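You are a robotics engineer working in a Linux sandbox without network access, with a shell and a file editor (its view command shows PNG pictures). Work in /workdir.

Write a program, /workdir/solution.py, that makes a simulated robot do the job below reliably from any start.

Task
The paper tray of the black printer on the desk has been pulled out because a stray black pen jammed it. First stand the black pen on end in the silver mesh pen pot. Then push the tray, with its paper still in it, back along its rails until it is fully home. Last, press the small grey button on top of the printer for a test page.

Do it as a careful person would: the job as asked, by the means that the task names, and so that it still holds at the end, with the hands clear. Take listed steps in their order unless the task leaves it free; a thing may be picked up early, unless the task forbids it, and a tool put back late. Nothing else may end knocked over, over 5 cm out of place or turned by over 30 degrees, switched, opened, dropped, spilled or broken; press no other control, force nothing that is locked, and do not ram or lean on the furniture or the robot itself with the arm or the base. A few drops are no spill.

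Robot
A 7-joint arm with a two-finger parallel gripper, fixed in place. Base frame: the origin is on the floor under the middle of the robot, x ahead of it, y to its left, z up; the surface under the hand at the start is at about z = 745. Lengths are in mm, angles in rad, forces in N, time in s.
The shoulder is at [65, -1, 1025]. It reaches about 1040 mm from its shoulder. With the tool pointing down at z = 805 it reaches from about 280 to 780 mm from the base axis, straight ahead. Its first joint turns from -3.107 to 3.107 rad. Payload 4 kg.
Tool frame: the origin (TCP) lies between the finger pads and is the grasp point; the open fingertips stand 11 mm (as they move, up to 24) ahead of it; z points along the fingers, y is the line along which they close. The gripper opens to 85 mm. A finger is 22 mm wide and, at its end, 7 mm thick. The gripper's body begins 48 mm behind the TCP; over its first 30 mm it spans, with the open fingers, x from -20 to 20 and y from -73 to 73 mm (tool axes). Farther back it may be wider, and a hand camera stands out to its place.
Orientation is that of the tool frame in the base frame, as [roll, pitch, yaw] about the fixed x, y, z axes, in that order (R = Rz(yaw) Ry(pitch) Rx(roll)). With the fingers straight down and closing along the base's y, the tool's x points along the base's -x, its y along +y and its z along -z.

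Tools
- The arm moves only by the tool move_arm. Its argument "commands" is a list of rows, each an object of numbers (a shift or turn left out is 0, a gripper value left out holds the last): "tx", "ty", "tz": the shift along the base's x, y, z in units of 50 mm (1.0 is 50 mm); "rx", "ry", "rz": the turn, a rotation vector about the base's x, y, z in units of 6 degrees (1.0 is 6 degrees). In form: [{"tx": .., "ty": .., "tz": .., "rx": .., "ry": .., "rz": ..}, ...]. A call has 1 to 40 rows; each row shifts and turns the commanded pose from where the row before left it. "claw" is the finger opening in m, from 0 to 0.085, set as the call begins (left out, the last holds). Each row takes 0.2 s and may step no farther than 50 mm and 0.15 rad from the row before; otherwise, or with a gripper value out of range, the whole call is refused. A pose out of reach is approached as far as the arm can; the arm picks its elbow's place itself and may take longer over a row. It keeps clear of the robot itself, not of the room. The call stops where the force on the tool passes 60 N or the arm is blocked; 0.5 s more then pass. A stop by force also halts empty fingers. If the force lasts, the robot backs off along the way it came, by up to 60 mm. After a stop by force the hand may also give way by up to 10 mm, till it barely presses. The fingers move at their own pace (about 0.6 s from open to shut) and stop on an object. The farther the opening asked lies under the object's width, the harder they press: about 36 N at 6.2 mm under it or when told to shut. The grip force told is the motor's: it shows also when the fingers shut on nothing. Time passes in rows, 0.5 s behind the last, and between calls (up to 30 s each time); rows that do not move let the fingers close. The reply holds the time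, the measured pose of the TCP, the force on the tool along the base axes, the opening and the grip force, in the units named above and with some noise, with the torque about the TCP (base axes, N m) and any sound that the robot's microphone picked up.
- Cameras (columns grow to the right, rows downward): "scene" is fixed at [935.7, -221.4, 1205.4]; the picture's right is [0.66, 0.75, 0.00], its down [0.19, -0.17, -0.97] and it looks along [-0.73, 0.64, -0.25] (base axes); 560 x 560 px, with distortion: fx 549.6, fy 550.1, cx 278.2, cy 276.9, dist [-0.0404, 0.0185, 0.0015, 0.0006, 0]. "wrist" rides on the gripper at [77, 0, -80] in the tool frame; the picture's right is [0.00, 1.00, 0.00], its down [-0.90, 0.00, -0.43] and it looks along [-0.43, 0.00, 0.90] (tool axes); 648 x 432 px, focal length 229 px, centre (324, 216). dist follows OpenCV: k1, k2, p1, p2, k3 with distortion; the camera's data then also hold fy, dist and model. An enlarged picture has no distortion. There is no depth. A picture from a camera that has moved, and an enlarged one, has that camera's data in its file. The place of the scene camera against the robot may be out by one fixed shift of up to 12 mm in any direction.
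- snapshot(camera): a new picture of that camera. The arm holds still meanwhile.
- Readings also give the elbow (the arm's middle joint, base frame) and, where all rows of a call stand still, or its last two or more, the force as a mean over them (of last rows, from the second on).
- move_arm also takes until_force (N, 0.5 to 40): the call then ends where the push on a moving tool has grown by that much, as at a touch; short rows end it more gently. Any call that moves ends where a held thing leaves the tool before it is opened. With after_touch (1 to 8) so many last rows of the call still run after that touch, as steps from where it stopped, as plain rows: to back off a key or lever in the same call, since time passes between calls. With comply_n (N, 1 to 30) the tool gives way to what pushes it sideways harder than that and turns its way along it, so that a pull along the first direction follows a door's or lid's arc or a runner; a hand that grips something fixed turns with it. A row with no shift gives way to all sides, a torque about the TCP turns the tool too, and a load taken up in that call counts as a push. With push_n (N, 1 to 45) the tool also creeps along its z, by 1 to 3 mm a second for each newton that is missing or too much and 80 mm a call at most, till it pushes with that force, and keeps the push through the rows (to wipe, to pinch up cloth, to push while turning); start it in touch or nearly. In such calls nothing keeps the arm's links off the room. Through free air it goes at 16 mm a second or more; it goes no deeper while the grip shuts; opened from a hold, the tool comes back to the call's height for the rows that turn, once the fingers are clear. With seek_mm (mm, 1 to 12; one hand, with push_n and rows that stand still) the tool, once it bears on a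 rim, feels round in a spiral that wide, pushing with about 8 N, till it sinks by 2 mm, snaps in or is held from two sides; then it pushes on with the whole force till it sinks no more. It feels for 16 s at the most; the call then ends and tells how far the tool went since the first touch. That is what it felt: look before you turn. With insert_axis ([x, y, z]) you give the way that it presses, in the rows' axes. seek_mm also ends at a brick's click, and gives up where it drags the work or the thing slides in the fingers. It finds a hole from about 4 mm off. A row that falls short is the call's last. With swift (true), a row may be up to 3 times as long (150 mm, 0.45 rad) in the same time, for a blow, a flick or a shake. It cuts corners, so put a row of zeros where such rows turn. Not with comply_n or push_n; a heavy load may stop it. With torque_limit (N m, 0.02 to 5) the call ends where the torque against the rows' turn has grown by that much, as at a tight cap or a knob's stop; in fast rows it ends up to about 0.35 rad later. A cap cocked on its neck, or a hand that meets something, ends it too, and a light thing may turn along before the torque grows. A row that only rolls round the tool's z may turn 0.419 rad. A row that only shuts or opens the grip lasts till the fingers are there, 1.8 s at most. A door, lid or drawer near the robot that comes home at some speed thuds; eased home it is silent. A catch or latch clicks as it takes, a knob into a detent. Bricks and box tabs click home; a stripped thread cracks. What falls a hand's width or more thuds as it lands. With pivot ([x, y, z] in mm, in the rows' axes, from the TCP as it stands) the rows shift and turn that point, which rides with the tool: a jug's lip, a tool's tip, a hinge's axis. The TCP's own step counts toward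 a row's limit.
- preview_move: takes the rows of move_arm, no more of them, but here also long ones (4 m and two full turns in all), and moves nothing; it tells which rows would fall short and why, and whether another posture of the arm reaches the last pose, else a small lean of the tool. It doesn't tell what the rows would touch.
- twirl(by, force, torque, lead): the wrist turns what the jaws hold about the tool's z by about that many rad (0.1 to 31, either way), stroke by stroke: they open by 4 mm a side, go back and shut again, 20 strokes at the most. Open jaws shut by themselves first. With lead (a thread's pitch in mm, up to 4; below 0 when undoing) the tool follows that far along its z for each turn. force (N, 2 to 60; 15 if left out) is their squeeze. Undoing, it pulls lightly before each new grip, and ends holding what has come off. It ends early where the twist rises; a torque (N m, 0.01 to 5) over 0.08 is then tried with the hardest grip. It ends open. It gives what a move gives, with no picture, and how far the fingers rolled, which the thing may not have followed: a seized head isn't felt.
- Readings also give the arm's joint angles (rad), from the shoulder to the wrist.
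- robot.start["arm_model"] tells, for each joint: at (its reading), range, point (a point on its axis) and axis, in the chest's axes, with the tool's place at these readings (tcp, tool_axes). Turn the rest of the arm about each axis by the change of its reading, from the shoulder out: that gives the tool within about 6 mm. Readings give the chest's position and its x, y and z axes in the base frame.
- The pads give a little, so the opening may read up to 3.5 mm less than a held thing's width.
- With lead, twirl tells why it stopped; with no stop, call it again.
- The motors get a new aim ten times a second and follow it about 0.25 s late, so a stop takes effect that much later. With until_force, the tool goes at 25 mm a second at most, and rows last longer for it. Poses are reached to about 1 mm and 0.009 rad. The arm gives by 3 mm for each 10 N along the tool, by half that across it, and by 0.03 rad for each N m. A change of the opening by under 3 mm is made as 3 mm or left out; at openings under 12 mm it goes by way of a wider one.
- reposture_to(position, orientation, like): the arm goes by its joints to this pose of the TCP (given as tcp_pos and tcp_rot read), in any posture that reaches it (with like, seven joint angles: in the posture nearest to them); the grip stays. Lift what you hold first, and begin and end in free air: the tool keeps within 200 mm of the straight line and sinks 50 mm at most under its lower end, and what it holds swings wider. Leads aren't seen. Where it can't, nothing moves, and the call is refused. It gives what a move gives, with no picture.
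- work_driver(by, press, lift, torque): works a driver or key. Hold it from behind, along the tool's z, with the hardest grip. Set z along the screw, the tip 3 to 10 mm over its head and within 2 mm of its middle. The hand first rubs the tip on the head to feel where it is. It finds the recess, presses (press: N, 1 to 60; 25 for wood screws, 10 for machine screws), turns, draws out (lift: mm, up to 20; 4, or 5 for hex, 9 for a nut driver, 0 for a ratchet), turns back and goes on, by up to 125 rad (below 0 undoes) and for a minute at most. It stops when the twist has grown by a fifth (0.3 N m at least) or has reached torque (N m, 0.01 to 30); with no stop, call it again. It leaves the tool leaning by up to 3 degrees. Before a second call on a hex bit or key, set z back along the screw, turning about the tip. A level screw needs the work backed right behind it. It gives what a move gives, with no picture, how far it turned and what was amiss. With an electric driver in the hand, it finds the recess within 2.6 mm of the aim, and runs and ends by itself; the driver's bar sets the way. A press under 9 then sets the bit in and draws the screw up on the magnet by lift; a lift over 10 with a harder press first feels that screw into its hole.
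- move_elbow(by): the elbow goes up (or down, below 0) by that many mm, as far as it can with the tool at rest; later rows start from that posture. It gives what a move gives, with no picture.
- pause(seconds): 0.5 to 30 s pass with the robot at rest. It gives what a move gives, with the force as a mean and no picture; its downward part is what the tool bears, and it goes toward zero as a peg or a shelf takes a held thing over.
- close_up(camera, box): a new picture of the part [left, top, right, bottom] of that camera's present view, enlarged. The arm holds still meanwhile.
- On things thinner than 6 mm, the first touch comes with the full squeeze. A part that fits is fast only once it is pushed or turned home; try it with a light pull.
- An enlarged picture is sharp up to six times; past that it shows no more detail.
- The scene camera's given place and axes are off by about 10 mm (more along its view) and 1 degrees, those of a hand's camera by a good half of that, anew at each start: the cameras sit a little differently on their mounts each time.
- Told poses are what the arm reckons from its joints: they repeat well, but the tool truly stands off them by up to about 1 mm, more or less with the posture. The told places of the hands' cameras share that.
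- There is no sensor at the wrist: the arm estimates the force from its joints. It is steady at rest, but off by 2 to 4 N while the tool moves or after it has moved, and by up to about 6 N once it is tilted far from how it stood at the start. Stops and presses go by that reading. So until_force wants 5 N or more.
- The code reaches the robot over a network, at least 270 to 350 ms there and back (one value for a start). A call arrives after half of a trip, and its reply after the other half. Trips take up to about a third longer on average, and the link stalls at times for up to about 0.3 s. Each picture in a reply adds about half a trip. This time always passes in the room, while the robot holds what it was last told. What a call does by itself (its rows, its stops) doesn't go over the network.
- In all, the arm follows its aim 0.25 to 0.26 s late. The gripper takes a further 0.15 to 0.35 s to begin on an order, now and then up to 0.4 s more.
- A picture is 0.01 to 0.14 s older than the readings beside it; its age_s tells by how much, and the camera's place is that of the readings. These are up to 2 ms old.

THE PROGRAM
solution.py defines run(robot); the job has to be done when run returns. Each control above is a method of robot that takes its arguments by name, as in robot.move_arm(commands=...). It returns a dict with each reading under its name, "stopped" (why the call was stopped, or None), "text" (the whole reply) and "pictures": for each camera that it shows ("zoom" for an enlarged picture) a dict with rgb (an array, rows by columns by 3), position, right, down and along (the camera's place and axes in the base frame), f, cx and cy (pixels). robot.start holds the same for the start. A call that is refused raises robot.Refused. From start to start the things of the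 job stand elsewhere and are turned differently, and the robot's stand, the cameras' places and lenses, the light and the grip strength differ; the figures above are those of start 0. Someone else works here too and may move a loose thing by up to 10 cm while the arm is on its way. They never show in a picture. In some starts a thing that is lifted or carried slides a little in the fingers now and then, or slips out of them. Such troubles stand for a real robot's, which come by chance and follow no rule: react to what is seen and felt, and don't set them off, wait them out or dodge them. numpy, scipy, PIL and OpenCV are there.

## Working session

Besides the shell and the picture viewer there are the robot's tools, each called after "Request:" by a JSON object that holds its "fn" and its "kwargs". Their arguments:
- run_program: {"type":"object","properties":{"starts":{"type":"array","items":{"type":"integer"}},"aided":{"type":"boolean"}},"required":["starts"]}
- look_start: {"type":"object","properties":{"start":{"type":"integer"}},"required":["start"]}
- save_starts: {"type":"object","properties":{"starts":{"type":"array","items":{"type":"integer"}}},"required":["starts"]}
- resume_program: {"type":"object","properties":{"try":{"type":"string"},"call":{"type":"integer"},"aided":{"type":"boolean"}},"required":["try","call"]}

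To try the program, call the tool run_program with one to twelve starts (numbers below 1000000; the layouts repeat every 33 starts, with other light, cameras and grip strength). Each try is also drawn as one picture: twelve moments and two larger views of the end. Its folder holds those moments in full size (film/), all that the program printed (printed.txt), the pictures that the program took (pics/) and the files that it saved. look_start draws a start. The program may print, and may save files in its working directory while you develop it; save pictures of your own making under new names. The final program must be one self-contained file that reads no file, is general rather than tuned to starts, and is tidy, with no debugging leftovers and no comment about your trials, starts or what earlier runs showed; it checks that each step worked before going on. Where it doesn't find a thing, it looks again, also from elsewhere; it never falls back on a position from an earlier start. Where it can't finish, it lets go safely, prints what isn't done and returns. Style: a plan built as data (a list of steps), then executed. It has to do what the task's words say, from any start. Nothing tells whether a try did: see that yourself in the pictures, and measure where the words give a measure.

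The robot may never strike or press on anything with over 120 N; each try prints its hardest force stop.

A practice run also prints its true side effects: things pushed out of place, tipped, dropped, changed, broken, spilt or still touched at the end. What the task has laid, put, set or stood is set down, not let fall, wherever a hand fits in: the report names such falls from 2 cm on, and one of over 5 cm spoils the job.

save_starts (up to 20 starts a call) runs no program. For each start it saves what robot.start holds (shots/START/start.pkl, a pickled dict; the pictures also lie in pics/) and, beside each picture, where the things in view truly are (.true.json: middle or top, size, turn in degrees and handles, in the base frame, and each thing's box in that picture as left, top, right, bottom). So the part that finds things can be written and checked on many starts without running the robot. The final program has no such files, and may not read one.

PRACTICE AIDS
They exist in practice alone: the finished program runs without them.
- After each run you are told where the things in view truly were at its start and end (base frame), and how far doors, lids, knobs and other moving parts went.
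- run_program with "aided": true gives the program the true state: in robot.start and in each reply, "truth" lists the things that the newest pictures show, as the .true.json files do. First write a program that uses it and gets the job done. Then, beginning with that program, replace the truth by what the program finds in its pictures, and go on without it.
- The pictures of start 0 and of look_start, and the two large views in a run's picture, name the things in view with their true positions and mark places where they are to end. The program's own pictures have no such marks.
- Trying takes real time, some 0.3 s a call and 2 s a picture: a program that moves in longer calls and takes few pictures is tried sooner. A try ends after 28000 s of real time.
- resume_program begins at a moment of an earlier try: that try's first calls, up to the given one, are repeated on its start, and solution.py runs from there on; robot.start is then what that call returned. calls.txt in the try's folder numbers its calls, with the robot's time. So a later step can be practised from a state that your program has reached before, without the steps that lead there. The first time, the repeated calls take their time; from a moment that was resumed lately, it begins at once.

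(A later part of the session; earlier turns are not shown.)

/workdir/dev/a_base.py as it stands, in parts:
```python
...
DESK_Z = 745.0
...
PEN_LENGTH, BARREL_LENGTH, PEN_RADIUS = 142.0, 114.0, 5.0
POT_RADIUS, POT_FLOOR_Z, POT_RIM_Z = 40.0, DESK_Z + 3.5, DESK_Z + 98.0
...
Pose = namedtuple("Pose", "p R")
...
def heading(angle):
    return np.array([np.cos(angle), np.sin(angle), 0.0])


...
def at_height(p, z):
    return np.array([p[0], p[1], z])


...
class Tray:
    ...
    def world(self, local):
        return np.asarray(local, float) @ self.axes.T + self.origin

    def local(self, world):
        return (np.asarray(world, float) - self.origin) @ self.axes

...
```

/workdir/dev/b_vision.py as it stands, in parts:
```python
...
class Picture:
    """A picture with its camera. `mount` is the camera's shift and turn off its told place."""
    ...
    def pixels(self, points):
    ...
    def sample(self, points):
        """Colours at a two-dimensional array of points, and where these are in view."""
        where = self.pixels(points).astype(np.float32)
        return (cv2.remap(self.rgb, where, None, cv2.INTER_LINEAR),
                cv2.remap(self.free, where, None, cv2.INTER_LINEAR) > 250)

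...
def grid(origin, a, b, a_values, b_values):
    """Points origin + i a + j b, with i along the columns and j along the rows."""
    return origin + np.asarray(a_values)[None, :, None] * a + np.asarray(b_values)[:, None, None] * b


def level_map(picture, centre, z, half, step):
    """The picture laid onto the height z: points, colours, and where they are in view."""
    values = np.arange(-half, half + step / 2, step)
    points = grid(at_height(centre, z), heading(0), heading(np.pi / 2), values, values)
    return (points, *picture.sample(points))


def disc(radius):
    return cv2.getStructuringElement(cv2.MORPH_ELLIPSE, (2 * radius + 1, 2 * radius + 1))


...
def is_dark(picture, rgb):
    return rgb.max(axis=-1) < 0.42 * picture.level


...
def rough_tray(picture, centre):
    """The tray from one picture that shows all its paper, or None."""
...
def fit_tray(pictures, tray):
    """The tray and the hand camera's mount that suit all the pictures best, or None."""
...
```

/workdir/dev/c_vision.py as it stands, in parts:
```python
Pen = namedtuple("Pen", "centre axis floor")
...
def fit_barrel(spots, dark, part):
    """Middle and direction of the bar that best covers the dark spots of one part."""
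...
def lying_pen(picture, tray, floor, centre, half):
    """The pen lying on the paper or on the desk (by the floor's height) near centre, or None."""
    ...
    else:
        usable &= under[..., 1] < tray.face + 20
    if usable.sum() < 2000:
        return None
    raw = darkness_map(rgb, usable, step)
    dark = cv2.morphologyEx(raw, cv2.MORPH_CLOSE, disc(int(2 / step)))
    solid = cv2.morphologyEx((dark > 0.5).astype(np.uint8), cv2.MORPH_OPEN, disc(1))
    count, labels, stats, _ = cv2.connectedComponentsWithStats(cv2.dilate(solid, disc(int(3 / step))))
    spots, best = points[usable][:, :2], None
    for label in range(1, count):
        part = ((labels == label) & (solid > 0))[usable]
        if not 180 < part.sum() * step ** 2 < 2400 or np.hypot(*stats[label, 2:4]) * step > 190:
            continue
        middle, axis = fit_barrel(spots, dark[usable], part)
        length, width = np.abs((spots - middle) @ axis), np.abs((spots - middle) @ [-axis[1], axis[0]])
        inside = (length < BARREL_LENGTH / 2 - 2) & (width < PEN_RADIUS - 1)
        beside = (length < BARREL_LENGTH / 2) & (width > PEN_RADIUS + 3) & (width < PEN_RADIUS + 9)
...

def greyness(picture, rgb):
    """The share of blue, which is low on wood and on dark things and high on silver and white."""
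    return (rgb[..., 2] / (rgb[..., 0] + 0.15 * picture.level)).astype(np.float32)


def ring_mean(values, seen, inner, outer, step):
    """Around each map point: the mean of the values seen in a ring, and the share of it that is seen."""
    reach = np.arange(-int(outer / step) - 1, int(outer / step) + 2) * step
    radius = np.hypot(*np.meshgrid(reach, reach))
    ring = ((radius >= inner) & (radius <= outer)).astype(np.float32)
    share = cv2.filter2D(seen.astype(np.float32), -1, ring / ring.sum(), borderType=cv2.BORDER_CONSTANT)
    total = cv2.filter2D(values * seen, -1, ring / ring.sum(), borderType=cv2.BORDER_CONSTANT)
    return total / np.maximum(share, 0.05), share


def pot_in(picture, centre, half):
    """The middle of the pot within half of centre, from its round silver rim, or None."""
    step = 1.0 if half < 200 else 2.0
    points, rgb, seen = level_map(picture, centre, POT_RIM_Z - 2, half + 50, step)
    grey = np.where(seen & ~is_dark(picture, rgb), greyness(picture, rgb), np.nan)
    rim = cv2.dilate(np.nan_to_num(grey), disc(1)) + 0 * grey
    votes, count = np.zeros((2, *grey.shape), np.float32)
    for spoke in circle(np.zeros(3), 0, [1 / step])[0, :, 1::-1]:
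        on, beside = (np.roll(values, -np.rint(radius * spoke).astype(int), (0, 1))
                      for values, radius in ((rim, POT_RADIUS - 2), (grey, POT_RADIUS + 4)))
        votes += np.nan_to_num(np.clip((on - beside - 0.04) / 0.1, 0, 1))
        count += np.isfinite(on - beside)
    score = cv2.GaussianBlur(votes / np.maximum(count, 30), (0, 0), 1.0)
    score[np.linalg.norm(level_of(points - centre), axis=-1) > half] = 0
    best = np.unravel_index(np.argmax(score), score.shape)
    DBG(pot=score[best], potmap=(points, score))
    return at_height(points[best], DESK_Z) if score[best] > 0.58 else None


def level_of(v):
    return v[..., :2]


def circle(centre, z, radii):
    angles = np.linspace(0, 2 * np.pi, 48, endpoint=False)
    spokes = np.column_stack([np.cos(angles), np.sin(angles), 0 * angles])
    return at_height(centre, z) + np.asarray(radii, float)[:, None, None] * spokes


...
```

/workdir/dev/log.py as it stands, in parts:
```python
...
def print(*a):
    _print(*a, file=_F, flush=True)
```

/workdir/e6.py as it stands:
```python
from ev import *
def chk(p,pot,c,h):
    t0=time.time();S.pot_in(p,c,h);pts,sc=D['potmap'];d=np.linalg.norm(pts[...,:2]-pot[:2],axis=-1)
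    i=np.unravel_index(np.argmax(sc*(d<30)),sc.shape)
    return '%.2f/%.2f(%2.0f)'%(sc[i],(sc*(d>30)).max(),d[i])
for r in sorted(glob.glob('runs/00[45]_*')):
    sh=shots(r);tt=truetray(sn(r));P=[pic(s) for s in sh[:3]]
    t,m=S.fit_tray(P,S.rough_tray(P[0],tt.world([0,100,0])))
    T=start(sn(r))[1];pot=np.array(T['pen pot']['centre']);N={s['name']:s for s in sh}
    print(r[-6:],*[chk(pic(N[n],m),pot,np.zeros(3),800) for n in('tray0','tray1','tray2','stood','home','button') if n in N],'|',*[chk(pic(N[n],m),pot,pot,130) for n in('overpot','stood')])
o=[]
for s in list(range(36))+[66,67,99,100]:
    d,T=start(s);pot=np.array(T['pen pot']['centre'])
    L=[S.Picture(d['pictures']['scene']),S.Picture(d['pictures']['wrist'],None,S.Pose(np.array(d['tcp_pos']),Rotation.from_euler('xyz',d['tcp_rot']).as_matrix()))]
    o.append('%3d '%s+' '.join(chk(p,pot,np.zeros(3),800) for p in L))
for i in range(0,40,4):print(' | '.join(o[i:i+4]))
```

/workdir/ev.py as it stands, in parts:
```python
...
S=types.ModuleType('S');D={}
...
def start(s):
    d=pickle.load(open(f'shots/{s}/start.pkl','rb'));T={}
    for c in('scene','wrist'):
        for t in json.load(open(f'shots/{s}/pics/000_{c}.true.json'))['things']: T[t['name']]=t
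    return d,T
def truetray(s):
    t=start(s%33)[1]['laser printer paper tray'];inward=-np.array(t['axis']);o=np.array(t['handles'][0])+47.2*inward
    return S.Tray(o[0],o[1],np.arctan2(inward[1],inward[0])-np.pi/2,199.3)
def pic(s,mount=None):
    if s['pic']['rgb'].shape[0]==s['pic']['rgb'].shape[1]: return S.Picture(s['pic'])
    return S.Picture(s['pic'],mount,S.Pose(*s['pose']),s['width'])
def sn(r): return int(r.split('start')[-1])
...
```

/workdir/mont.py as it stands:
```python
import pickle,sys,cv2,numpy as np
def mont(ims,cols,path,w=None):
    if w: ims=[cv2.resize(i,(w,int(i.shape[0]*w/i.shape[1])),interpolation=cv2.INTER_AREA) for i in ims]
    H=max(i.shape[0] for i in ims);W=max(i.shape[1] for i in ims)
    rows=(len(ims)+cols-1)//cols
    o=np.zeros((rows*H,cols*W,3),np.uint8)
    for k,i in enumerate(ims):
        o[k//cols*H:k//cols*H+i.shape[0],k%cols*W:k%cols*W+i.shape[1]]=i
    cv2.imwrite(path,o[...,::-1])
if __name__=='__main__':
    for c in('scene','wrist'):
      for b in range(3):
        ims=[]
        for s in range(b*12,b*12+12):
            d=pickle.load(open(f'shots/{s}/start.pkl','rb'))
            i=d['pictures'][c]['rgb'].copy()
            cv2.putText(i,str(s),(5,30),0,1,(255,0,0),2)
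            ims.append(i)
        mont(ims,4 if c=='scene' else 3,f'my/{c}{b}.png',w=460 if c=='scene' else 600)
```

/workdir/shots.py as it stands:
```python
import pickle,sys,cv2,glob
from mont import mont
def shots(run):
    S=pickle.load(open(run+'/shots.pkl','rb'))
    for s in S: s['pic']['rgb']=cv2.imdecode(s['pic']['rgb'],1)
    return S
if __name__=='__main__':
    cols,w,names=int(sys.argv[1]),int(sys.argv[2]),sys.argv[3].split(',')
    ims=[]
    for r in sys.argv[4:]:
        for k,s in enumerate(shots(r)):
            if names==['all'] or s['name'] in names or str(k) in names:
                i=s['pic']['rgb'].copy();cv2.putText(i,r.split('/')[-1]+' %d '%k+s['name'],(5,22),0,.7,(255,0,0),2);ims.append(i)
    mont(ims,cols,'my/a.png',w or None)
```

```bash
cd /workdir && python - <<'E'
s=open('dev/c_vision.py').read()
a=s.index('def pot_in');b=s.index('def circle')
s=s[:a]+'''def pot_in(picture, centre, half):
    """The middle of the pot within half of centre, from its silver rim and floor, or None."""
    step = 1.0 if half < 200 else 2.0
    points, grey = grey_map(picture, centre, POT_RIM_Z - 2, half + 50, step)
    rim = cv2.dilate(np.nan_to_num(grey), disc(1)) + 0 * grey
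    votes, count = np.zeros((2, *grey.shape), np.float32)
    for spoke in circle(np.zeros(3), 0, [1 / step])[0, :, 1::-1]:
        on, beside = (np.roll(values, -np.rint(radius * spoke).astype(int), (0, 1))
                      for values, radius in ((rim, POT_RADIUS - 2), (grey, POT_RADIUS + 4)))
        votes += np.nan_to_num(np.clip((on - beside - 0.04) / 0.1, 0, 1)) * (beside < WOOD_GREY)
        count += np.isfinite(on - beside)
    score = cv2.GaussianBlur(votes / np.maximum(count, 30), (0, 0), 1.0)
    _, floor = grey_map(picture, centre, POT_FLOOR_Z, half + 50, step)
    wood, _ = ring_mean((floor < WOOD_GREY).astype(np.float32), np.isfinite(floor), 0, POT_RADIUS - 12, step)
    score[(wood > 0.5) | (np.linalg.norm((points - centre)[..., :2], axis=-1) > half)] = 0
    best = np.unravel_index(np.argmax(score), score.shape)
    DBG(pot=score[best], potmap=(points, score))
    return at_height(points[best], DESK_Z) if score[best] > 0.58 else None


'''+s[b:]
a=s.index('def greyness');b=s.index('def ring_mean')
s=s[:a]+'''WOOD_GREY = 0.6


def grey_map(picture, centre, z, half, step):
    """Points at the height z and their share of blue, which is low on wood and high on silver.

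    It is NaN where they are dark or out of view.
    """
    points, rgb, seen = level_map(picture, centre, z, half, step)
    grey = rgb[..., 2] / (rgb[..., 0] + 0.15 * picture.level)
    return points, np.where(seen & ~is_dark(picture, rgb), grey, np.nan).astype(np.float32)


'''+s[b:]
open('dev/c_vision.py','w').write(s)
E
python e6.py; cat > t4.py <<'E'
from ev import *
o=[]
for s in list(range(36))+[66,67,99,100]:
    d,T=start(s);pot=np.array(T['pen pot']['centre']);tt=truetray(s)
    p=S.Picture(d['pictures']['wrist'],None,S.Pose(np.array(d['tcp_pos']),Rotation.from_euler('xyz',d['tcp_rot']).as_matrix()))
    _,w=S.grey_map(p,tt.world([-100,-130,0]),745,60,2);_,f=S.grey_map(p,pot,748,20,2);_,pp=S.grey_map(p,tt.world([0,80,0]),782,50,2)
    o.append('%3d %.2f %.2f f%.2f p%.2f'%(s,*np.nanpercentile(w,[50,90]),np.nanmedian(f),np.nanmedian(pp)))
for i in range(0,40,5):print(' | '.join(o[i:i+5]))
E
python t4.py 2>/dev/null
```

```text
start0 0.43/0.24( 2) 0.00/0.24(30) 0.00/0.27(1671) 0.84/0.34( 0) | 0.98/0.38( 4) 0.97/0.15( 0)
start1 0.78/0.28( 4) 0.08/0.34(28) 0.00/0.27(1595) 0.87/0.41( 0) 0.00/0.20(1595) 0.00/0.37(1595) | 0.93/0.35( 2) 0.96/0.16( 0)
start2 0.72/0.30( 3) 0.00/0.34(1595) 0.00/0.29(1595) 0.84/0.34( 0) 0.00/0.26(1595) 0.00/0.35(1595) | 0.93/0.21( 6) 0.97/0.16( 1)
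start3 0.76/0.25( 2) 0.09/0.27(28) 0.00/0.29(1595) 0.76/0.28( 0) 0.00/0.24(1595) 0.00/0.39(1595) | 0.91/0.24( 3) 0.89/0.17( 0)
start4 0.65/0.24( 4) 0.01/0.42(28) 0.00/0.30(1628) 0.87/0.40( 2) 0.00/0.15(1628) 0.00/0.34(1628) | 0.97/0.36( 5) 0.98/0.17( 2)
start5 0.56/0.26( 2) 0.08/0.30(14) 0.00/0.30(1163) 0.78/0.34( 2) 0.00/0.27(1163) 0.00/0.39(1163) | 0.72/0.22( 4) 0.94/0.13( 1)
start6 0.00/0.21(1142) 0.00/0.20(1142) 0.00/0.25(1142) 0.87/0.35( 2) 0.00/0.26(1142) 0.00/0.52(1142) | 0.82/0.27( 5) 0.98/0.16( 2)
start7 0.05/0.24(29) 0.11/0.26( 6) 0.05/0.24(30) 0.83/0.33( 2) 0.00/0.25(1163) 0.00/0.33(1163) | 0.95/0.37( 4) 0.98/0.16( 2)
start8 0.03/0.23(23) 0.00/0.28(28) 0.07/0.24(27) 0.84/0.36( 2) 0.00/0.25(1163) 0.00/0.47(1163) | 0.97/0.20( 4) 0.98/0.15( 3)
  0 0.61/0.38( 9) 0.49/0.42(11) |   1 0.58/0.54(17) 0.60/0.53(10) |   2 0.55/0.49(24) 0.58/0.44( 3) |   3 0.63/0.45(12) 0.71/0.51(10)
  4 0.23/0.44(10) 0.56/0.42( 8) |   5 0.59/0.44(12) 0.45/0.48(20) |   6 0.69/0.43(13) 0.62/0.50( 3) |   7 0.60/0.38(23) 0.58/0.46(11)
  8 0.45/0.57( 8) 0.64/0.42( 6) |   9 0.57/0.53(15) 0.55/0.44( 9) |  10 0.57/0.60( 6) 0.32/0.52( 7) |  11 0.12/0.36(30) 0.68/0.28( 4)
 12 0.57/0.39(16) 0.42/0.42(10) |  13 0.35/0.56(25) 0.48/0.46(15) |  14 0.52/0.48(26) 0.86/0.31( 0) |  15 0.41/0.38(13) 0.49/0.52(19)
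 16 0.61/0.60(10) 0.74/0.49( 6) |  17 0.59/0.46( 4) 0.67/0.43( 4) |  18 0.64/0.61(22) 0.66/0.51( 6) |  19 0.60/0.57(28) 0.74/0.43( 3)
 20 0.38/0.51(20) 0.34/0.49(13) |  21 0.55/0.45(19) 0.62/0.49(13) |  22 0.47/0.53( 6) 0.65/0.29( 4) |  23 0.57/0.54( 8) 0.63/0.27( 4)
 24 0.41/0.48(12) 0.65/0.36( 6) |  25 0.39/0.61(30) 0.49/0.40(16) |  26 0.46/0.61(24) 0.45/0.51(20) |  27 0.50/0.53(15) 0.58/0.44(10)
 28 0.47/0.56(28) 0.72/0.31( 0) |  29 0.63/0.53(13) 0.40/0.62(11) |  30 0.51/0.57(23) 0.64/0.31( 7) |  31 0.55/0.39(22) 0.55/0.48( 4)
 32 0.59/0.43(22) 0.60/0.28( 4) |  33 0.64/0.64( 7) 0.43/0.42(24) |  34 0.60/0.46( 4) 0.68/0.43(13) |  35 0.46/0.55(15) 0.43/0.47(10)
 66 0.77/0.64(26) 0.66/0.32(12) |  67 0.60/0.48(12) 0.56/0.57( 8) |  99 0.53/0.55(10) 0.66/0.68(11) | 100 0.30/0.34(30) 0.62/0.69( 8)
  0 0.53 0.58 f0.87 p0.87 |   1 0.45 0.49 f0.73 p0.74 |   2 0.42 0.44 f0.80 p0.78 |   3 0.53 0.58 f0.75 p0.81 |   4 0.49 0.52 f0.85 p0.73
  5 0.53 0.56 f0.92 p0.89 |   6 0.43 0.45 f0.86 p0.84 |   7 0.48 0.50 f0.92 p0.90 |   8 0.42 0.45 f0.85 p0.84 |   9 0.50 0.53 f0.82 p0.83
 10 0.52 0.56 f0.82 p0.85 |  11 0.42 0.45 f0.88 p0.88 |  12 0.52 0.55 f0.92 p0.93 |  13 0.48 0.51 f0.76 p0.77 |  14 0.36 0.39 f0.77 p0.76
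 15 0.41 0.43 f0.75 p0.77 |  16 0.42 0.45 f0.76 p0.78 |  17 0.44 0.46 f0.90 p0.89 |  18 0.38 0.40 f0.78 p0.78 |  19 0.46 0.49 f0.81 p0.83
 20 0.51 0.53 f0.91 p0.92 |  21 0.40 0.43 f0.83 p0.82 |  22 0.42 0.45 f0.87 p0.87 |  23 0.44 0.47 f0.91 p0.90 |  24 0.38 0.41 f0.79 p0.79
 25 0.52 0.56 f0.86 p0.88 |  26 0.48 0.51 f0.87 p0.87 |  27 0.49 0.53 f0.86 p0.86 |  28 0.37 0.41 f0.85 p0.84 |  29 0.51 0.54 f0.86 p0.87
 30 0.36 0.39 f0.79 p0.79 |  31 0.47 0.51 f0.80 p0.82 |  32 0.44 0.47 f0.91 p0.90 |  33 0.50 0.53 f0.84 p0.86 |  34 0.49 0.52 f0.86 p0.88
 35 0.49 0.53 f0.89 p0.90 |  66 0.35 0.38 f0.75 p0.75 |  67 0.42 0.45 f0.75 p0.77 |  99 0.46 0.49 f0.79 p0.81 | 100 0.48 0.50 f0.76 p0.77
```

```bash
cd /workdir && python - <<'E'
s=open('dev/c_vision.py').read()
s=s.replace('WOOD_GREY = 0.6\n','WOOD_GREY = 0.67\n')
s=s.replace('''    wood, _ = ring_mean((floor < WOOD_GREY).astype(np.float32), np.isfinite(floor), 0, POT_RADIUS - 12, step)
    score[(wood > 0.5) |''','''    floor, share = ring_mean(np.nan_to_num(floor), np.isfinite(floor), 0, POT_RADIUS - 12, step)
    score[((share > 0.3) & (floor < WOOD_GREY - 0.1)) |''')
open('dev/c_vision.py','w').write(s)
E
python e6.py
```

```text
start0 0.54/0.24( 2) 0.00/0.26(30) 0.00/0.27(1671) 0.88/0.35( 0) | 0.98/0.38( 3) 0.97/0.16( 0)
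start1 0.79/0.27( 4) 0.07/0.35(24) 0.00/0.33(1595) 0.88/0.42( 0) 0.00/0.26(1595) 0.00/0.37(1595) | 0.93/0.35( 2) 0.96/0.16( 0)
start2 0.80/0.33( 2) 0.00/0.36(1595) 0.00/0.30(1595) 0.85/0.35( 0) 0.00/0.26(1595) 0.00/0.36(1595) | 0.93/0.22( 6) 0.97/0.17( 1)
start3 0.79/0.30( 2) 0.10/0.36(28) 0.00/0.30(1595) 0.84/0.38( 0) 0.00/0.26(1595) 0.00/0.40(1595) | 0.91/0.24( 3) 0.95/0.21( 1)
start4 0.76/0.25( 4) 0.02/0.44(29) 0.00/0.32(1628) 0.90/0.44( 2) 0.00/0.20(1628) 0.00/0.37(1628) | 0.98/0.40( 5) 0.98/0.17( 2)
start5 0.72/0.28( 0) 0.13/0.31( 4) 0.00/0.30(1163) 0.86/0.37( 3) 0.00/0.27(1163) 0.00/0.40(1163) | 0.96/0.25( 4) 0.99/0.15( 2)
start6 0.00/0.22(1142) 0.00/0.23(1142) 0.00/0.25(1142) 0.89/0.35( 2) 0.00/0.26(1142) 0.00/0.54(1142) | 0.82/0.28( 5) 0.98/0.17( 2)
start7 0.06/0.24(29) 0.14/0.36( 6) 0.06/0.25(30) 0.87/0.33( 2) 0.00/0.29(1163) 0.00/0.34(1163) | 0.97/0.38( 3) 0.98/0.17( 2)
start8 0.05/0.23(27) 0.00/0.28(30) 0.08/0.24(27) 0.86/0.36( 2) 0.00/0.25(1163) 0.00/0.49(1163) | 0.97/0.24( 4) 0.98/0.16( 3)
  0 0.65/0.44(12) 0.57/0.59( 9) |   1 0.62/0.59(17) 0.64/0.58(10) |   2 0.59/0.51(22) 0.67/0.45( 3) |   3 0.68/0.57(12) 0.77/0.54(10)
  4 0.30/0.47( 8) 0.61/0.45(10) |   5 0.61/0.46(13) 0.50/0.72(20) |   6 0.80/0.66(13) 0.65/0.52( 2) |   7 0.65/0.56(23) 0.69/0.49(11)
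  8 0.51/0.57(22) 0.66/0.45( 6) |   9 0.60/0.59(17) 0.60/0.46( 9) |  10 0.58/0.63( 4) 0.37/0.55( 7) |  11 0.18/0.42(30) 0.74/0.32( 4)
 12 0.61/0.46(16) 0.55/0.58(10) |  13 0.36/0.57(25) 0.48/0.48(15) |  14 0.53/0.54(26) 0.89/0.34( 2) |  15 0.44/0.43(13) 0.61/0.64(28)
 16 0.68/0.63(12) 0.79/0.51( 6) |  17 0.61/0.47( 2) 0.69/0.44( 4) |  18 0.71/0.64(24) 0.67/0.52( 4) |  19 0.61/0.67(26) 0.76/0.45( 2)
 20 0.48/0.56(17) 0.47/0.51(13) |  21 0.57/0.48(19) 0.65/0.51(13) |  22 0.54/0.55( 6) 0.68/0.32( 4) |  23 0.60/0.59( 7) 0.67/0.30( 4)
 24 0.42/0.50(26) 0.67/0.39( 6) |  25 0.40/0.65(30) 0.51/0.70(16) |  26 0.53/0.63(26) 0.49/0.54(18) |  27 0.52/0.60(15) 0.67/0.46(10)
 28 0.49/0.61(28) 0.74/0.33( 3) |  29 0.66/0.56(12) 0.49/0.64(12) |  30 0.56/0.60(20) 0.68/0.33( 7) |  31 0.56/0.42(22) 0.63/0.52( 4)
 32 0.61/0.41(21) 0.72/0.32( 4) |  33 0.70/0.66( 6) 0.45/0.46(24) |  34 0.64/0.47( 6) 0.72/0.45(13) |  35 0.49/0.58(17) 0.51/0.53(11)
 66 0.82/0.65(26) 0.70/0.34(12) |  67 0.64/0.51(11) 0.60/0.60( 8) |  99 0.64/0.59(11) 0.68/0.70(11) | 100 0.35/0.39(30) 0.63/0.72( 8)
```

```bash
cd /workdir && sed -i 's/score\[best\] > 0.58/score[best] > 0.6/' dev/c_vision.py && cat > e7.py <<'E'
from ev import *
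ims=[]
for r in sorted(glob.glob('runs/00[45]_*'))[::2]:
    sh=shots(r);tt=truetray(sn(r));P=[pic(s) for s in sh[:3]]
    t,m=S.fit_tray(P,S.rough_tray(P[0],tt.world([0,100,0])));N={s['name']:s for s in sh}
    for n in('tray0','tray1','tray2','stood'):
        p=pic(N[n],m);pen=S.lying_pen(p,t,745.,t.world([0,-100,0]),450)
        im=N[n]['pic']['rgb'].copy()
        if pen:
            a,b=p.pixels([pen.centre-57*pen.axis,pen.centre+57*pen.axis]).astype(int);cv2.line(im,tuple(map(int,a)),tuple(map(int,b)),(255,0,255),2)
        ims.append(im)
mont(ims,4,'my/a.png',480)
E
python e7.py
```

```text
(no output)
```

View /workdir/my/a.png

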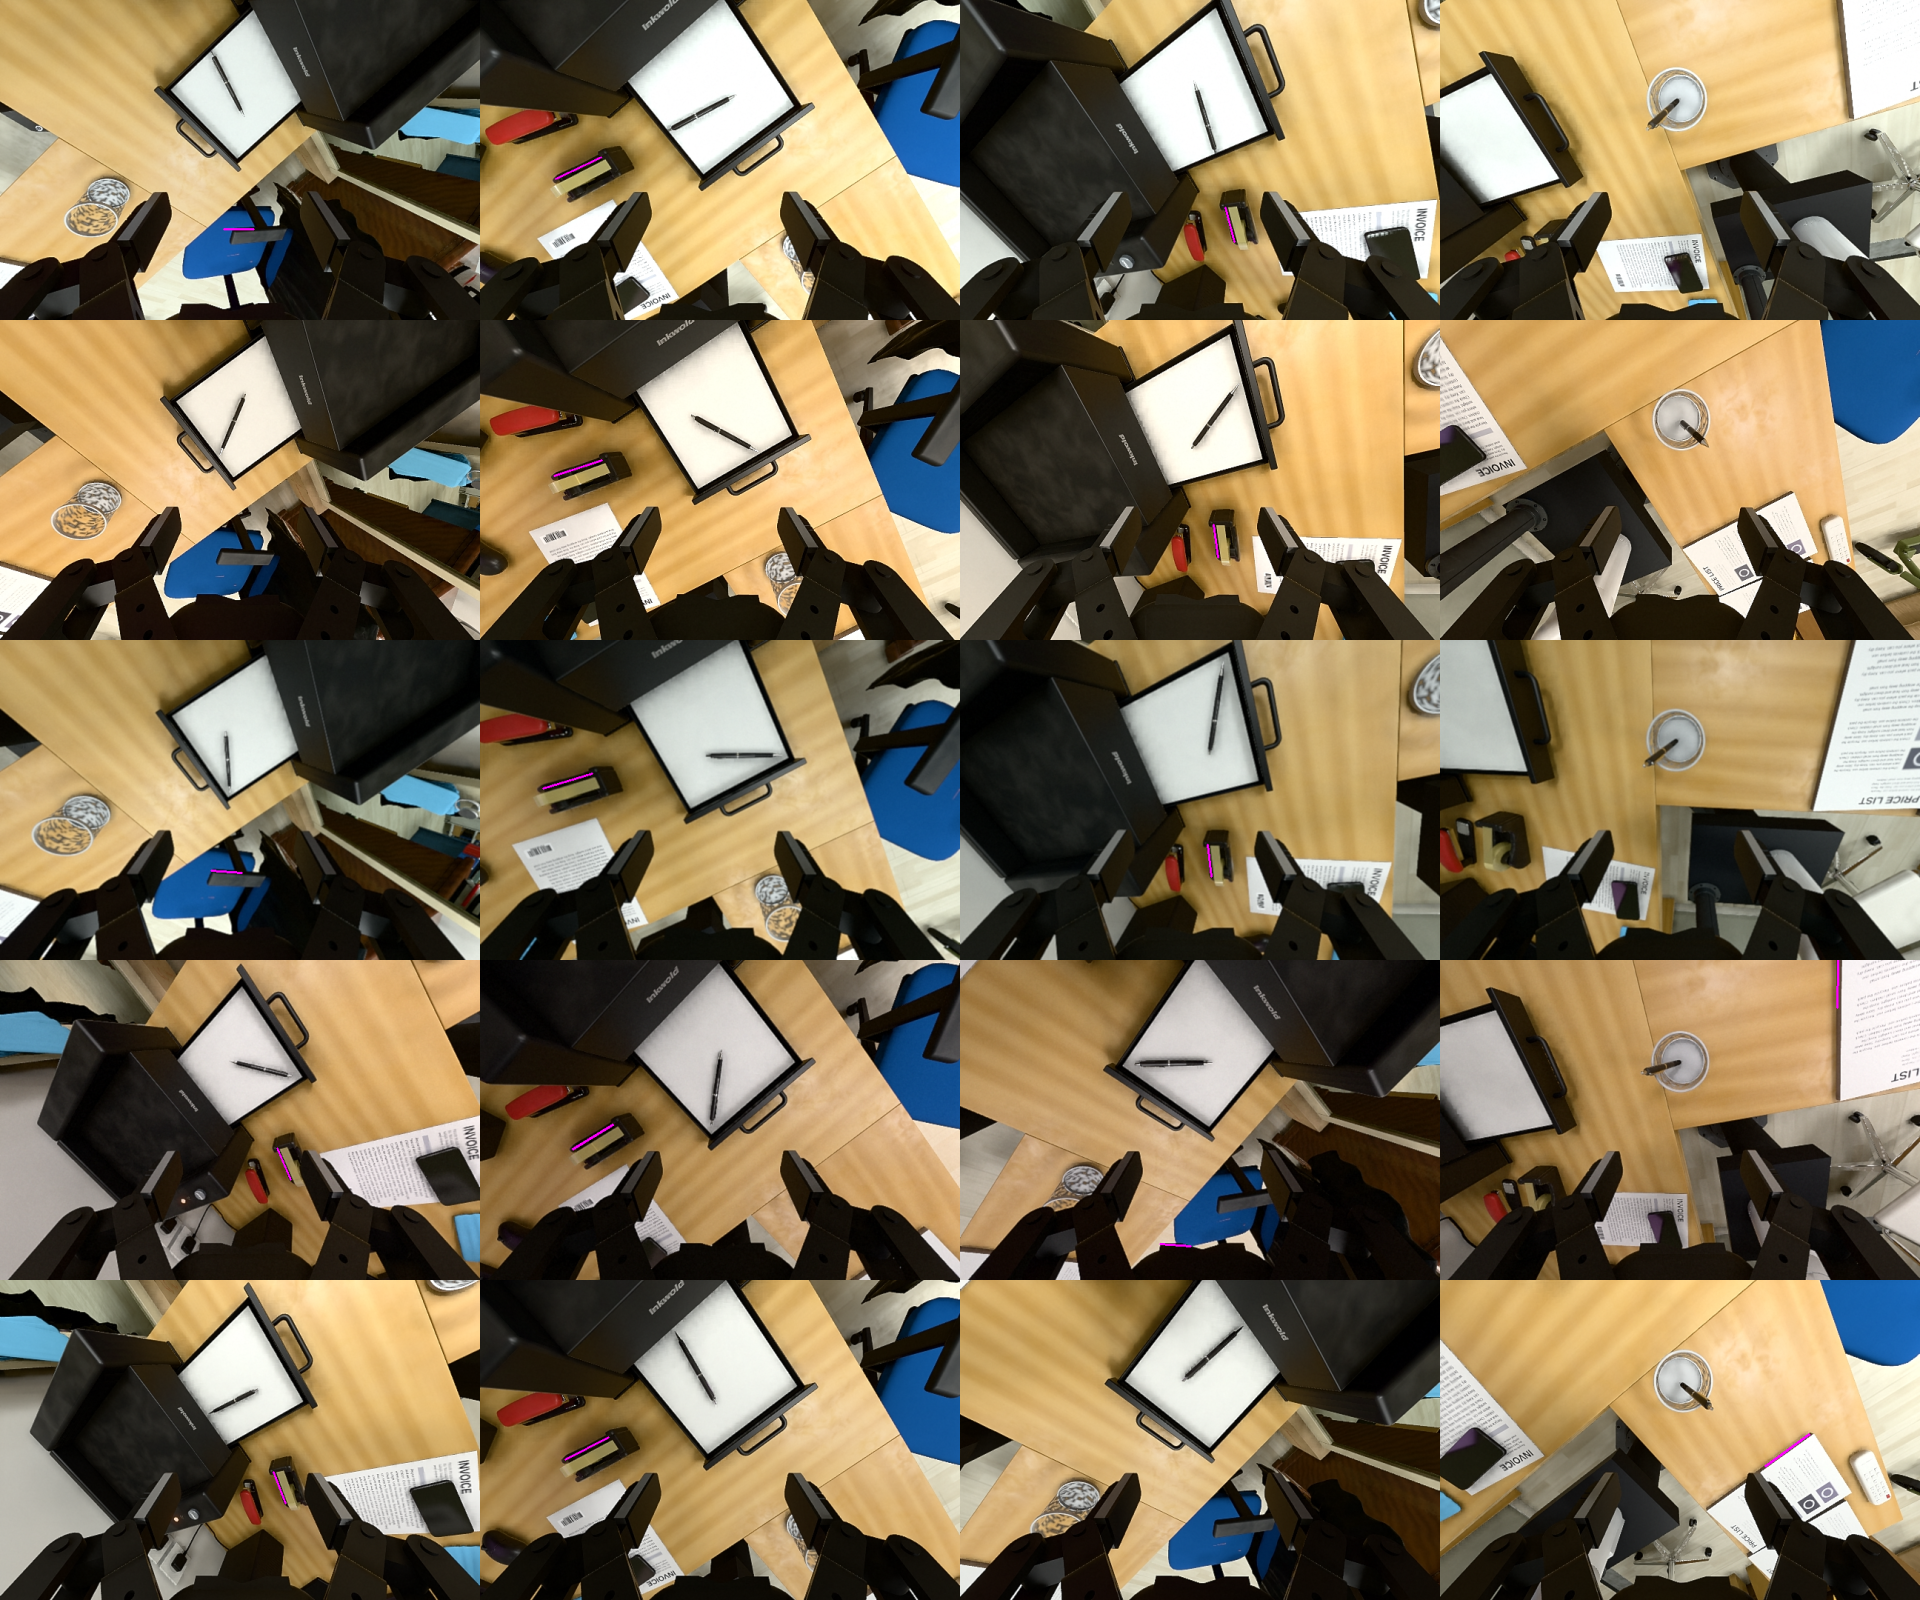

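```bash
cd /workdir && python - <<'E'
s=open('dev/c_vision.py').read()
a=s.index('    spots, best = points[usable]');b=s.index('WOOD_GREY = 0.67')
s=s[:a]+'''    spots, colours, best = points[usable][:, :2], rgb[usable], None
    for label in range(1, count):
        part = ((labels == label) & (solid > 0))[usable]
        if not 180 < part.sum() * step ** 2 < 2400 or np.hypot(*stats[label, 2:4]) * step > 190:
            continue
        middle, axis = fit_barrel(spots, dark[usable], part)
        length, width = np.abs((spots - middle) @ axis), np.abs((spots - middle) @ [-axis[1], axis[0]])
        inside = (length < BARREL_LENGTH / 2 - 2) & (width < PEN_RADIUS - 1)
        around = (length < PEN_LENGTH / 2 + 10) & (width > PEN_RADIUS + 3) & (width < PEN_RADIUS + 20)
        if not inside.any() or not around.any():
            continue
        shown = inside.sum() * step ** 2 / ((BARREL_LENGTH - 4) * (2 * PEN_RADIUS - 2))
        fill = raw[usable][inside].mean()
        plain = colours[around].max(axis=-1) > 1.6 * np.median(colours[inside].max(axis=-1))
        if not on_paper:
            plain &= (greyness(picture, colours[around]) < WOOD_GREY) & ~is_dark(picture, colours[around])
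        DBG(pen=(round(shown, 2), round(float(fill), 2), round(plain.mean(), 2)))
        if shown > (0.25 if on_paper else 0.55) and fill > 0.62 and plain.mean() > 0.8:
            if best is None or shown * fill > best[0]:
                best = shown * fill, Pen(at_height(middle, floor + PEN_RADIUS), at_height(axis, 0), floor)
    return best and best[1]


'''+s[b:]
a=s.index('def grey_map');b=s.index('def ring_mean')
s=s[:a]+'''def greyness(picture, rgb):
    """The share of blue, which is low on wood and high on silver and white."""
    return rgb[..., 2] / (rgb[..., 0] + 0.15 * picture.level)


def grey_map(picture, centre, z, half, step):
    """Points at the height z and their greyness, which is NaN where they are dark or out of view."""
    points, rgb, seen = level_map(picture, centre, z, half, step)
    return points, np.where(seen & ~is_dark(picture, rgb), greyness(picture, rgb), np.nan).astype(np.float32)


'''+s[b:]
open('dev/c_vision.py','w').write(s)
E
cat > e8.py <<'E'
from ev import *
tr=lambda s,n:next((t for t in s['truth'] if t['name']==n),None)
f=lambda v:'None' if v is None else ','.join('%.1f'%x for x in np.ravel(v))
for r in sorted(glob.glob('runs/00[45]_*')):
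    sh=shots(r);tt=truetray(sn(r));N={s['name']:s for s in sh};o=[r[-6:]]
    for names in(('tray0','tray1','tray2'),('tray0','tray1','tray2','hover')):
        P=[pic(N[n]) for n in names]
        t,m=S.fit_tray(P,S.rough_tray(P[0],tt.world([0,100,0])))
        o+=['| tray',f(tt.local(t.origin)[:2]),f((np.degrees(t.values[2]-tt.values[2])+180)%360-180),f(t.face)]
        for n in('tray1','hover'):
            s=N[n];pen=S.lying_pen(pic(s,m),t,782.,t.world([0,110,0]),170);q=tr(s,'pen');a=S.heading(np.radians(q['yaw']))
            e=pen.centre-q['centre'] if pen else None
            o+=[pen and f([e@a,e@np.cross(a,S.UP),np.degrees(np.arcsin(np.cross(a,pen.axis*np.sign(pen.axis@a))[2]))])]
    o+=['fp',[n for n in('tray0','tray1','tray2','carry','stood','home') if n in N and S.lying_pen(pic(N[n],m),t,745.,t.world([0,-100,0]),450)]]
    print(*o)
E
python e8.py
```

```text
start0 | tray -0.4,0.2 0.0 199.7 -5.2,-1.9,0.5 -4.6,-1.2,0.7 | tray -0.3,0.3 0.0 199.6 -5.5,-1.9,0.6 -4.7,-1.8,0.6 fp ['tray2']
start1 | tray -0.9,-0.5 -0.5 199.7 -4.2,-1.3,-0.3 -4.9,-0.8,-0.1 | tray -0.6,-0.6 -0.3 199.8 -4.1,-1.4,-0.1 -4.3,-1.5,0.1 fp ['tray1', 'tray2', 'carry', 'stood', 'home']
start2 | tray 0.2,0.1 -0.2 199.8 -4.8,-1.7,0.0 -4.4,-1.2,0.1 | tray 0.6,-0.0 0.0 199.9 -4.3,-1.8,0.3 -4.2,-1.6,0.4 fp ['tray1', 'tray2', 'home']
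start3 | tray -0.4,0.4 -0.1 199.7 -6.3,-0.9,0.3 -4.8,-0.8,-0.0 | tray -0.3,0.5 -0.1 199.5 -6.4,-1.1,0.3 -5.6,-0.7,-0.0 fp ['tray1', 'tray2', 'home']
start4 | tray -2.6,-0.2 -0.7 199.7 -6.5,-0.7,-0.7 -4.7,-0.5,-0.4 | tray -2.4,-0.4 -0.5 199.9 -6.4,-0.3,-0.5 -5.6,0.2,-0.2 fp ['tray2', 'home']
start5 | tray 1.1,0.4 -0.2 199.5 -2.0,-0.0,-0.2 8.4,-0.2,0.7 | tray 1.0,0.2 -0.2 200.0 -2.2,-0.1,-0.2 7.1,0.2,0.7 fp ['tray0', 'tray2', 'stood', 'home']
start6 | tray 1.7,-0.5 0.3 199.5 -2.9,-0.7,0.7 -2.2,-1.3,0.7 | tray 1.5,-0.6 0.1 199.7 -3.0,-0.7,0.5 -2.4,-1.2,0.6 fp ['tray0', 'home']
start7 | tray 0.1,1.1 -0.2 199.4 -4.3,-2.9,-0.3 -3.9,-3.6,-0.4 | tray 0.6,1.1 0.1 199.4 -4.3,-2.9,-0.0 -4.2,-3.0,-0.1 fp ['tray0', 'home']
start8 | tray 1.8,0.1 0.2 199.4 -2.7,-0.2,0.5 -2.2,-0.2,0.6 | tray 1.5,-0.0 -0.1 199.7 -2.4,-0.0,0.2 -2.4,-0.1,0.4 fp ['tray0', 'stood', 'home']
```

```bash
cd /workdir && cat > e7.py <<'E'
from ev import *
ims=[]
for r in sorted(glob.glob('runs/00[45]_*'))[1::2]:
    sh=shots(r);tt=truetray(sn(r));P=[pic(s) for s in sh[:3]]
    t,m=S.fit_tray(P,S.rough_tray(P[0],tt.world([0,100,0])));N={s['name']:s for s in sh}
    for n in('tray0','tray1','tray2','stood','carry'):
        p=pic(N[n],m);pen=S.lying_pen(p,t,745.,t.world([0,-100,0]),450)
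        im=N[n]['pic']['rgb'].copy()
        if pen:
            a,b=p.pixels([pen.centre-57*pen.axis,pen.centre+57*pen.axis]).astype(int);cv2.line(im,tuple(map(int,a)),tuple(map(int,b)),(255,0,255),1)
            ims.append(im)
mont(ims,3,'my/a.png',500)
E
python e7.py
```

```text
(no output)
```

View /workdir/my/a.png

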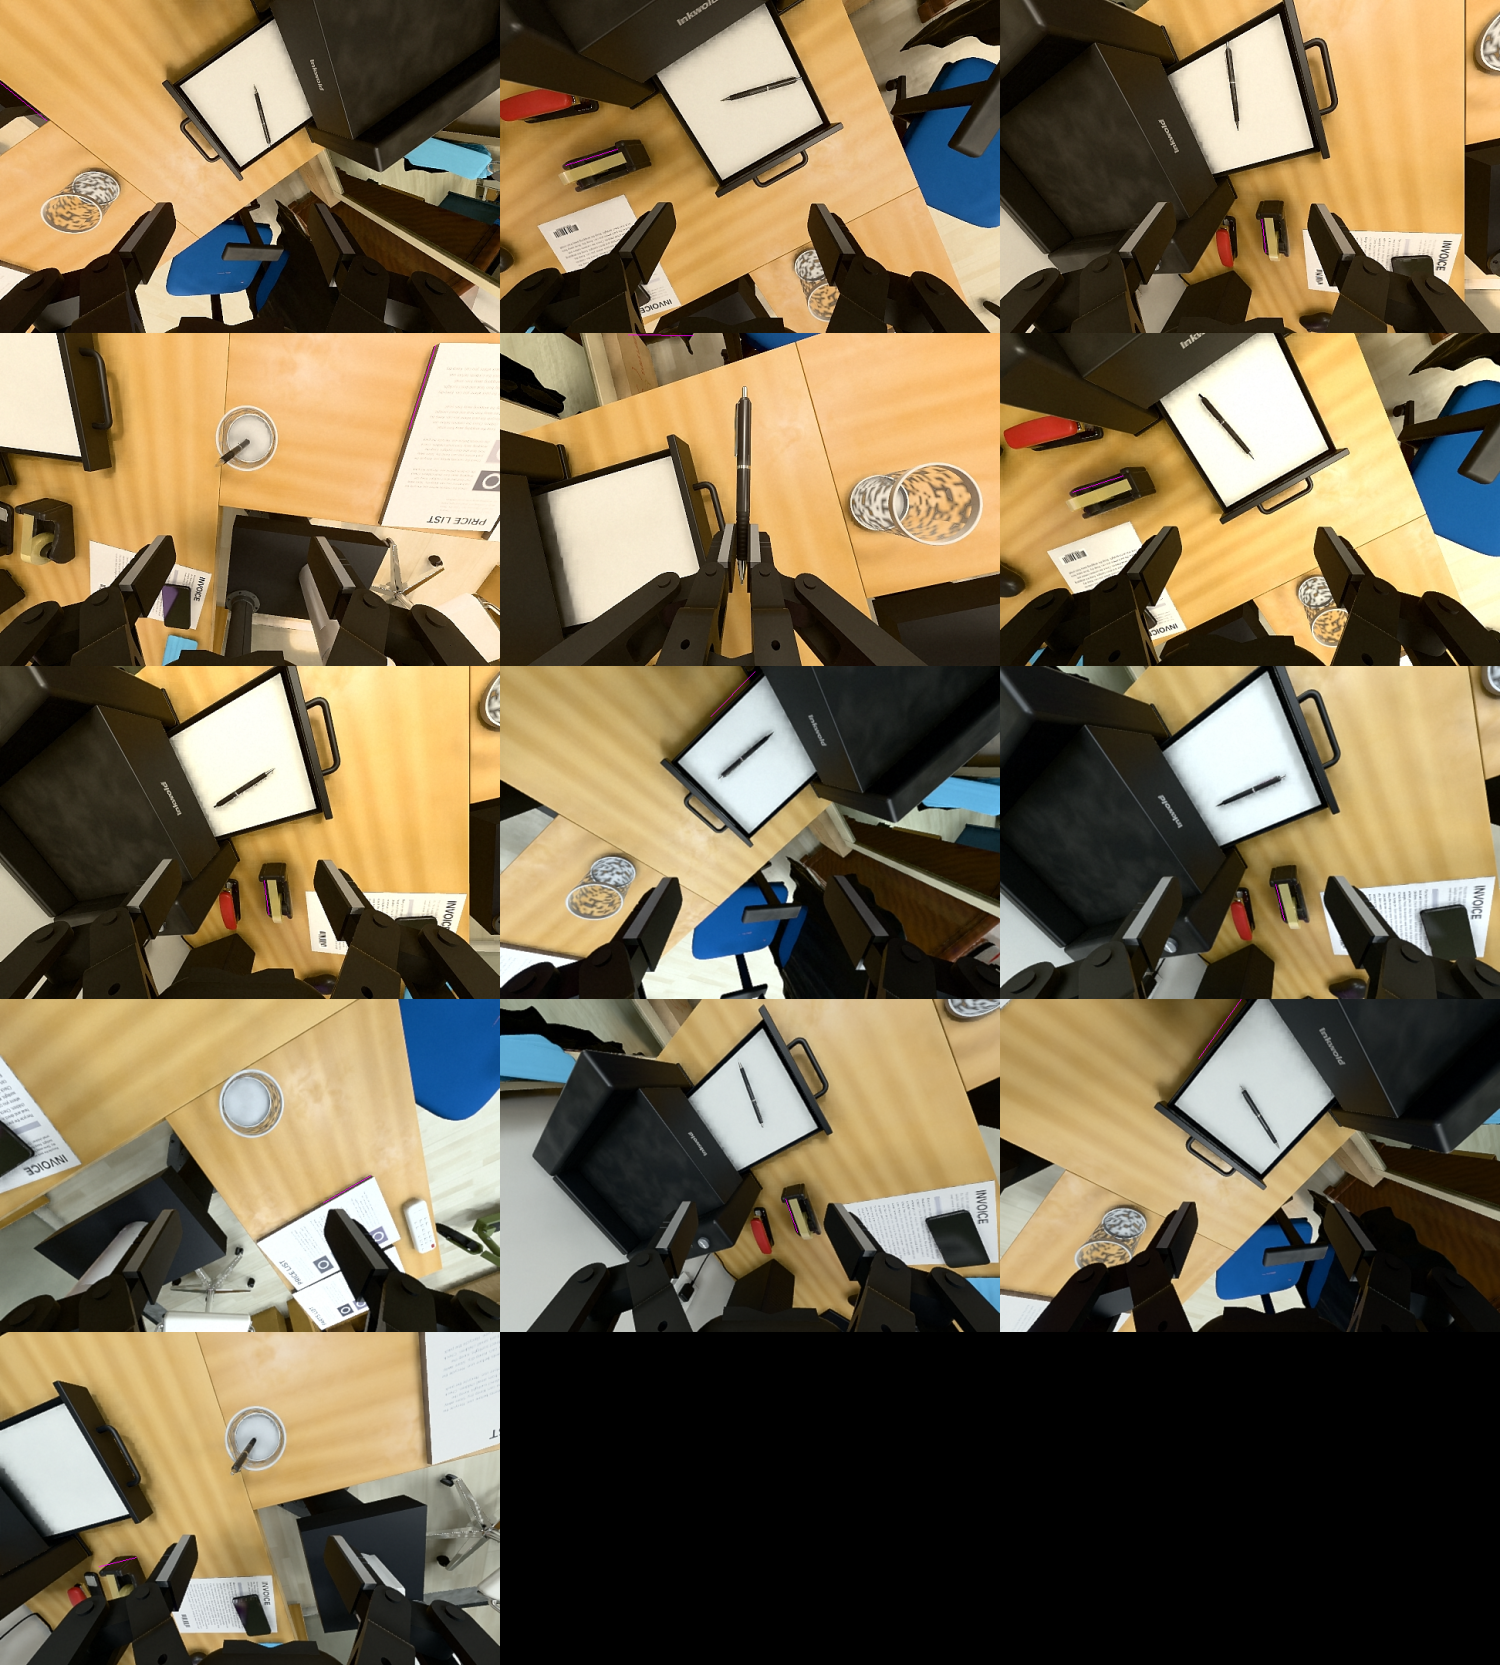

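```bash
cd /workdir && sed -n '/^def lying_pen/,/^WOOD/p' dev/c_vision.py; grep -c "def lying_pen" dev/*.py
```

```text
def lying_pen(picture, tray, floor, centre, half):
    """The pen lying on the paper or on the desk (by the floor's height) near centre, or None."""
    on_paper = floor == PAPER_Z
    step = 1.0 if half < 200 else 1.5
    points, rgb, usable = level_map(picture, centre, floor + PEN_RADIUS, half, step)
    usable &= ~tray.hides(picture.position, points, 1.0 if on_paper else 3.5)
    under = tray.local(picture.hits(picture.rays(points), floor))
    if on_paper:
        usable &= (np.abs(under[..., 0]) < PAPER_HALF - 1.5) & (under[..., 1] > 1.5)
    else:
        usable &= under[..., 1] < tray.face + 20
    if usable.sum() < 2000:
        return None
    raw = darkness_map(rgb, usable, step)
    dark = cv2.morphologyEx(raw, cv2.MORPH_CLOSE, disc(int(2 / step)))
    solid = cv2.morphologyEx((dark > 0.5).astype(np.uint8), cv2.MORPH_OPEN, disc(1))
    count, labels, stats, _ = cv2.connectedComponentsWithStats(cv2.dilate(solid, disc(int(3 / step))))
    spots, colours, best = points[usable][:, :2], rgb[usable], None
    for label in range(1, count):
        part = ((labels == label) & (solid > 0))[usable]
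        if not 180 < part.sum() * step ** 2 < 2400 or np.hypot(*stats[label, 2:4]) * step > 190:
            continue
        middle, axis = fit_barrel(spots, dark[usable], part)
        length, width = np.abs((spots - middle) @ axis), np.abs((spots - middle) @ [-axis[1], axis[0]])
        inside = (length < BARREL_LENGTH / 2 - 2) & (width < PEN_RADIUS - 1)
        around = (length < PEN_LENGTH / 2 + 10) & (width > PEN_RADIUS + 3) & (width < PEN_RADIUS + 20)
        if not inside.any() or not around.any():
            continue
        shown = inside.sum() * step ** 2 / ((BARREL_LENGTH - 4) * (2 * PEN_RADIUS - 2))
        fill = raw[usable][inside].mean()
        plain = colours[around].max(axis=-1) > 1.6 * np.median(colours[inside].max(axis=-1))
        if not on_paper:
            plain &= (greyness(picture, colours[around]) < WOOD_GREY) & ~is_dark(picture, colours[around])
        DBG(pen=(round(shown, 2), round(float(fill), 2), round(plain.mean(), 2)))
        if shown > (0.25 if on_paper else 0.55) and fill > 0.62 and plain.mean() > 0.8:
            if best is None or shown * fill > best[0]:
                best = shown * fill, Pen(at_height(middle, floor + PEN_RADIUS), at_height(axis, 0), floor)


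WOOD_GREY = 0.67
dev/a_base.py:0
dev/aided.py:0
dev/b_vision.py:0
dev/c_vision.py:1
dev/log.py:0
```

```bash
cd /workdir && cat > t5.py <<'E'
from ev import *
S.DBG=lambda **k:print(k) if 'pen' in k else None
for r,n in(('runs/005_start5','stood'),('runs/005_start7','stood'),('runs/005_start1','tray1'),('runs/005_start1','stood')):
    sh=shots(r);tt=truetray(sn(r));N={s['name']:s for s in sh}
    p=pic(N[n]);pen=S.lying_pen(p,tt,745.,tt.world([0,-100,0]),450);print(r,n,pen,p.level)
    if pen:
        g=S.grid(pen.centre,np.cross(pen.axis,S.UP),pen.axis,np.arange(-24,25,4),[0.]);rgb,_=p.sample(g);print(rgb[0].T.round(),S.greyness(p,rgb))
E
python t5.py; grep -n "def greyness" -A3 dev/c_vision.py
```

```text
{'pen': (np.float64(0.53), 0.61, np.float64(0.98))}
{'pen': (np.float64(0.14), 0.95, np.float64(0.0))}
{'pen': (np.float64(0.13), 0.93, np.float64(0.0))}
runs/005_start5 stood None 237.0
{'pen': (np.float64(1.0), 0.57, np.float64(0.45))}
{'pen': (np.float64(0.64), 0.99, np.float64(0.74))}
{'pen': (np.float64(0.53), 1.0, np.float64(0.96))}
{'pen': (np.float64(0.98), 1.0, np.float64(0.08))}
{'pen': (np.float64(0.95), 0.38, np.float64(0.08))}
runs/005_start7 stood None 230.0
{'pen': (np.float64(0.22), 0.76, np.float64(0.28))}
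{'pen': (np.float64(0.68), 1.0, np.float64(0.62))}
{'pen': (np.float64(0.71), 0.96, np.float64(0.66))}
{'pen': (np.float64(0.29), 0.99, np.float64(0.73))}
{'pen': (np.float64(1.0), 0.75, np.float64(0.0))}
{'pen': (np.float64(1.01), 0.43, np.float64(0.29))}
{'pen': (np.float64(0.25), 0.97, np.float64(0.0))}
{'pen': (np.float64(1.0), 0.56, np.float64(0.41))}
{'pen': (np.float64(1.0), 0.42, np.float64(0.54))}
{'pen': (np.float64(1.0), 0.53, np.float64(0.62))}
{'pen': (np.float64(0.65), 0.77, np.float64(0.15))}
{'pen': (np.float64(0.97), 0.98, np.float64(0.88))}
runs/005_start1 tray1 Pen(centre=array([ 66.89, 646.73, 750.  ]), axis=array([-0.97,  0.24,  0.  ]), floor=745.0) 235.0
[[174. 175. 176. 166.  69.  31.  36.  33. 110. 108. 116. 120. 126.]
 [148. 149. 150. 143.  57.  25.  31.  24.  83.  74.  82.  83.  86.]
 [ 79.  81.  81.  80.  32.  11.  15.   7.  44.  27.  32.  30.  32.]] [[0.38 0.38 0.39 0.4  0.3  0.16 0.21 0.11 0.3  0.19 0.21 0.2  0.2 ]]
{'pen': (np.float64(1.0), 0.64, np.float64(0.84))}
{'pen': (np.float64(0.48), 0.31, np.float64(0.0))}
{'pen': (np.float64(0.35), 1.0, np.float64(0.8))}
{'pen': (np.float64(0.99), 0.47, np.float64(0.47))}
{'pen': (np.float64(0.61), 0.43, np.float64(0.01))}
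{'pen': (np.float64(0.59), 0.42, np.float64(0.45))}
{'pen': (np.float64(0.22), 0.88, np.float64(0.35))}
runs/005_start1 stood Pen(centre=array([451.88, -62.58, 750.  ]), axis=array([1.  , 0.09, 0.  ]), floor=745.0) 254.0
[[247. 243. 238. 225. 200. 178. 126. 181. 255. 254. 255. 254. 254.]
 [185. 181. 175. 166. 146. 137.  95. 165. 248. 248. 248. 247. 245.]
 [108. 102. 100.  91.  78.  85.  62. 144. 231. 231. 232. 230. 229.]] [[0.38 0.36 0.36 0.35 0.33 0.39 0.37 0.66 0.79 0.79 0.79 0.79 0.78]]
79:def greyness(picture, rgb):
80-    """The share of blue, which is low on wood and high on silver and white."""
81-    return rgb[..., 2] / (rgb[..., 0] + 0.15 * picture.level)
82-
```

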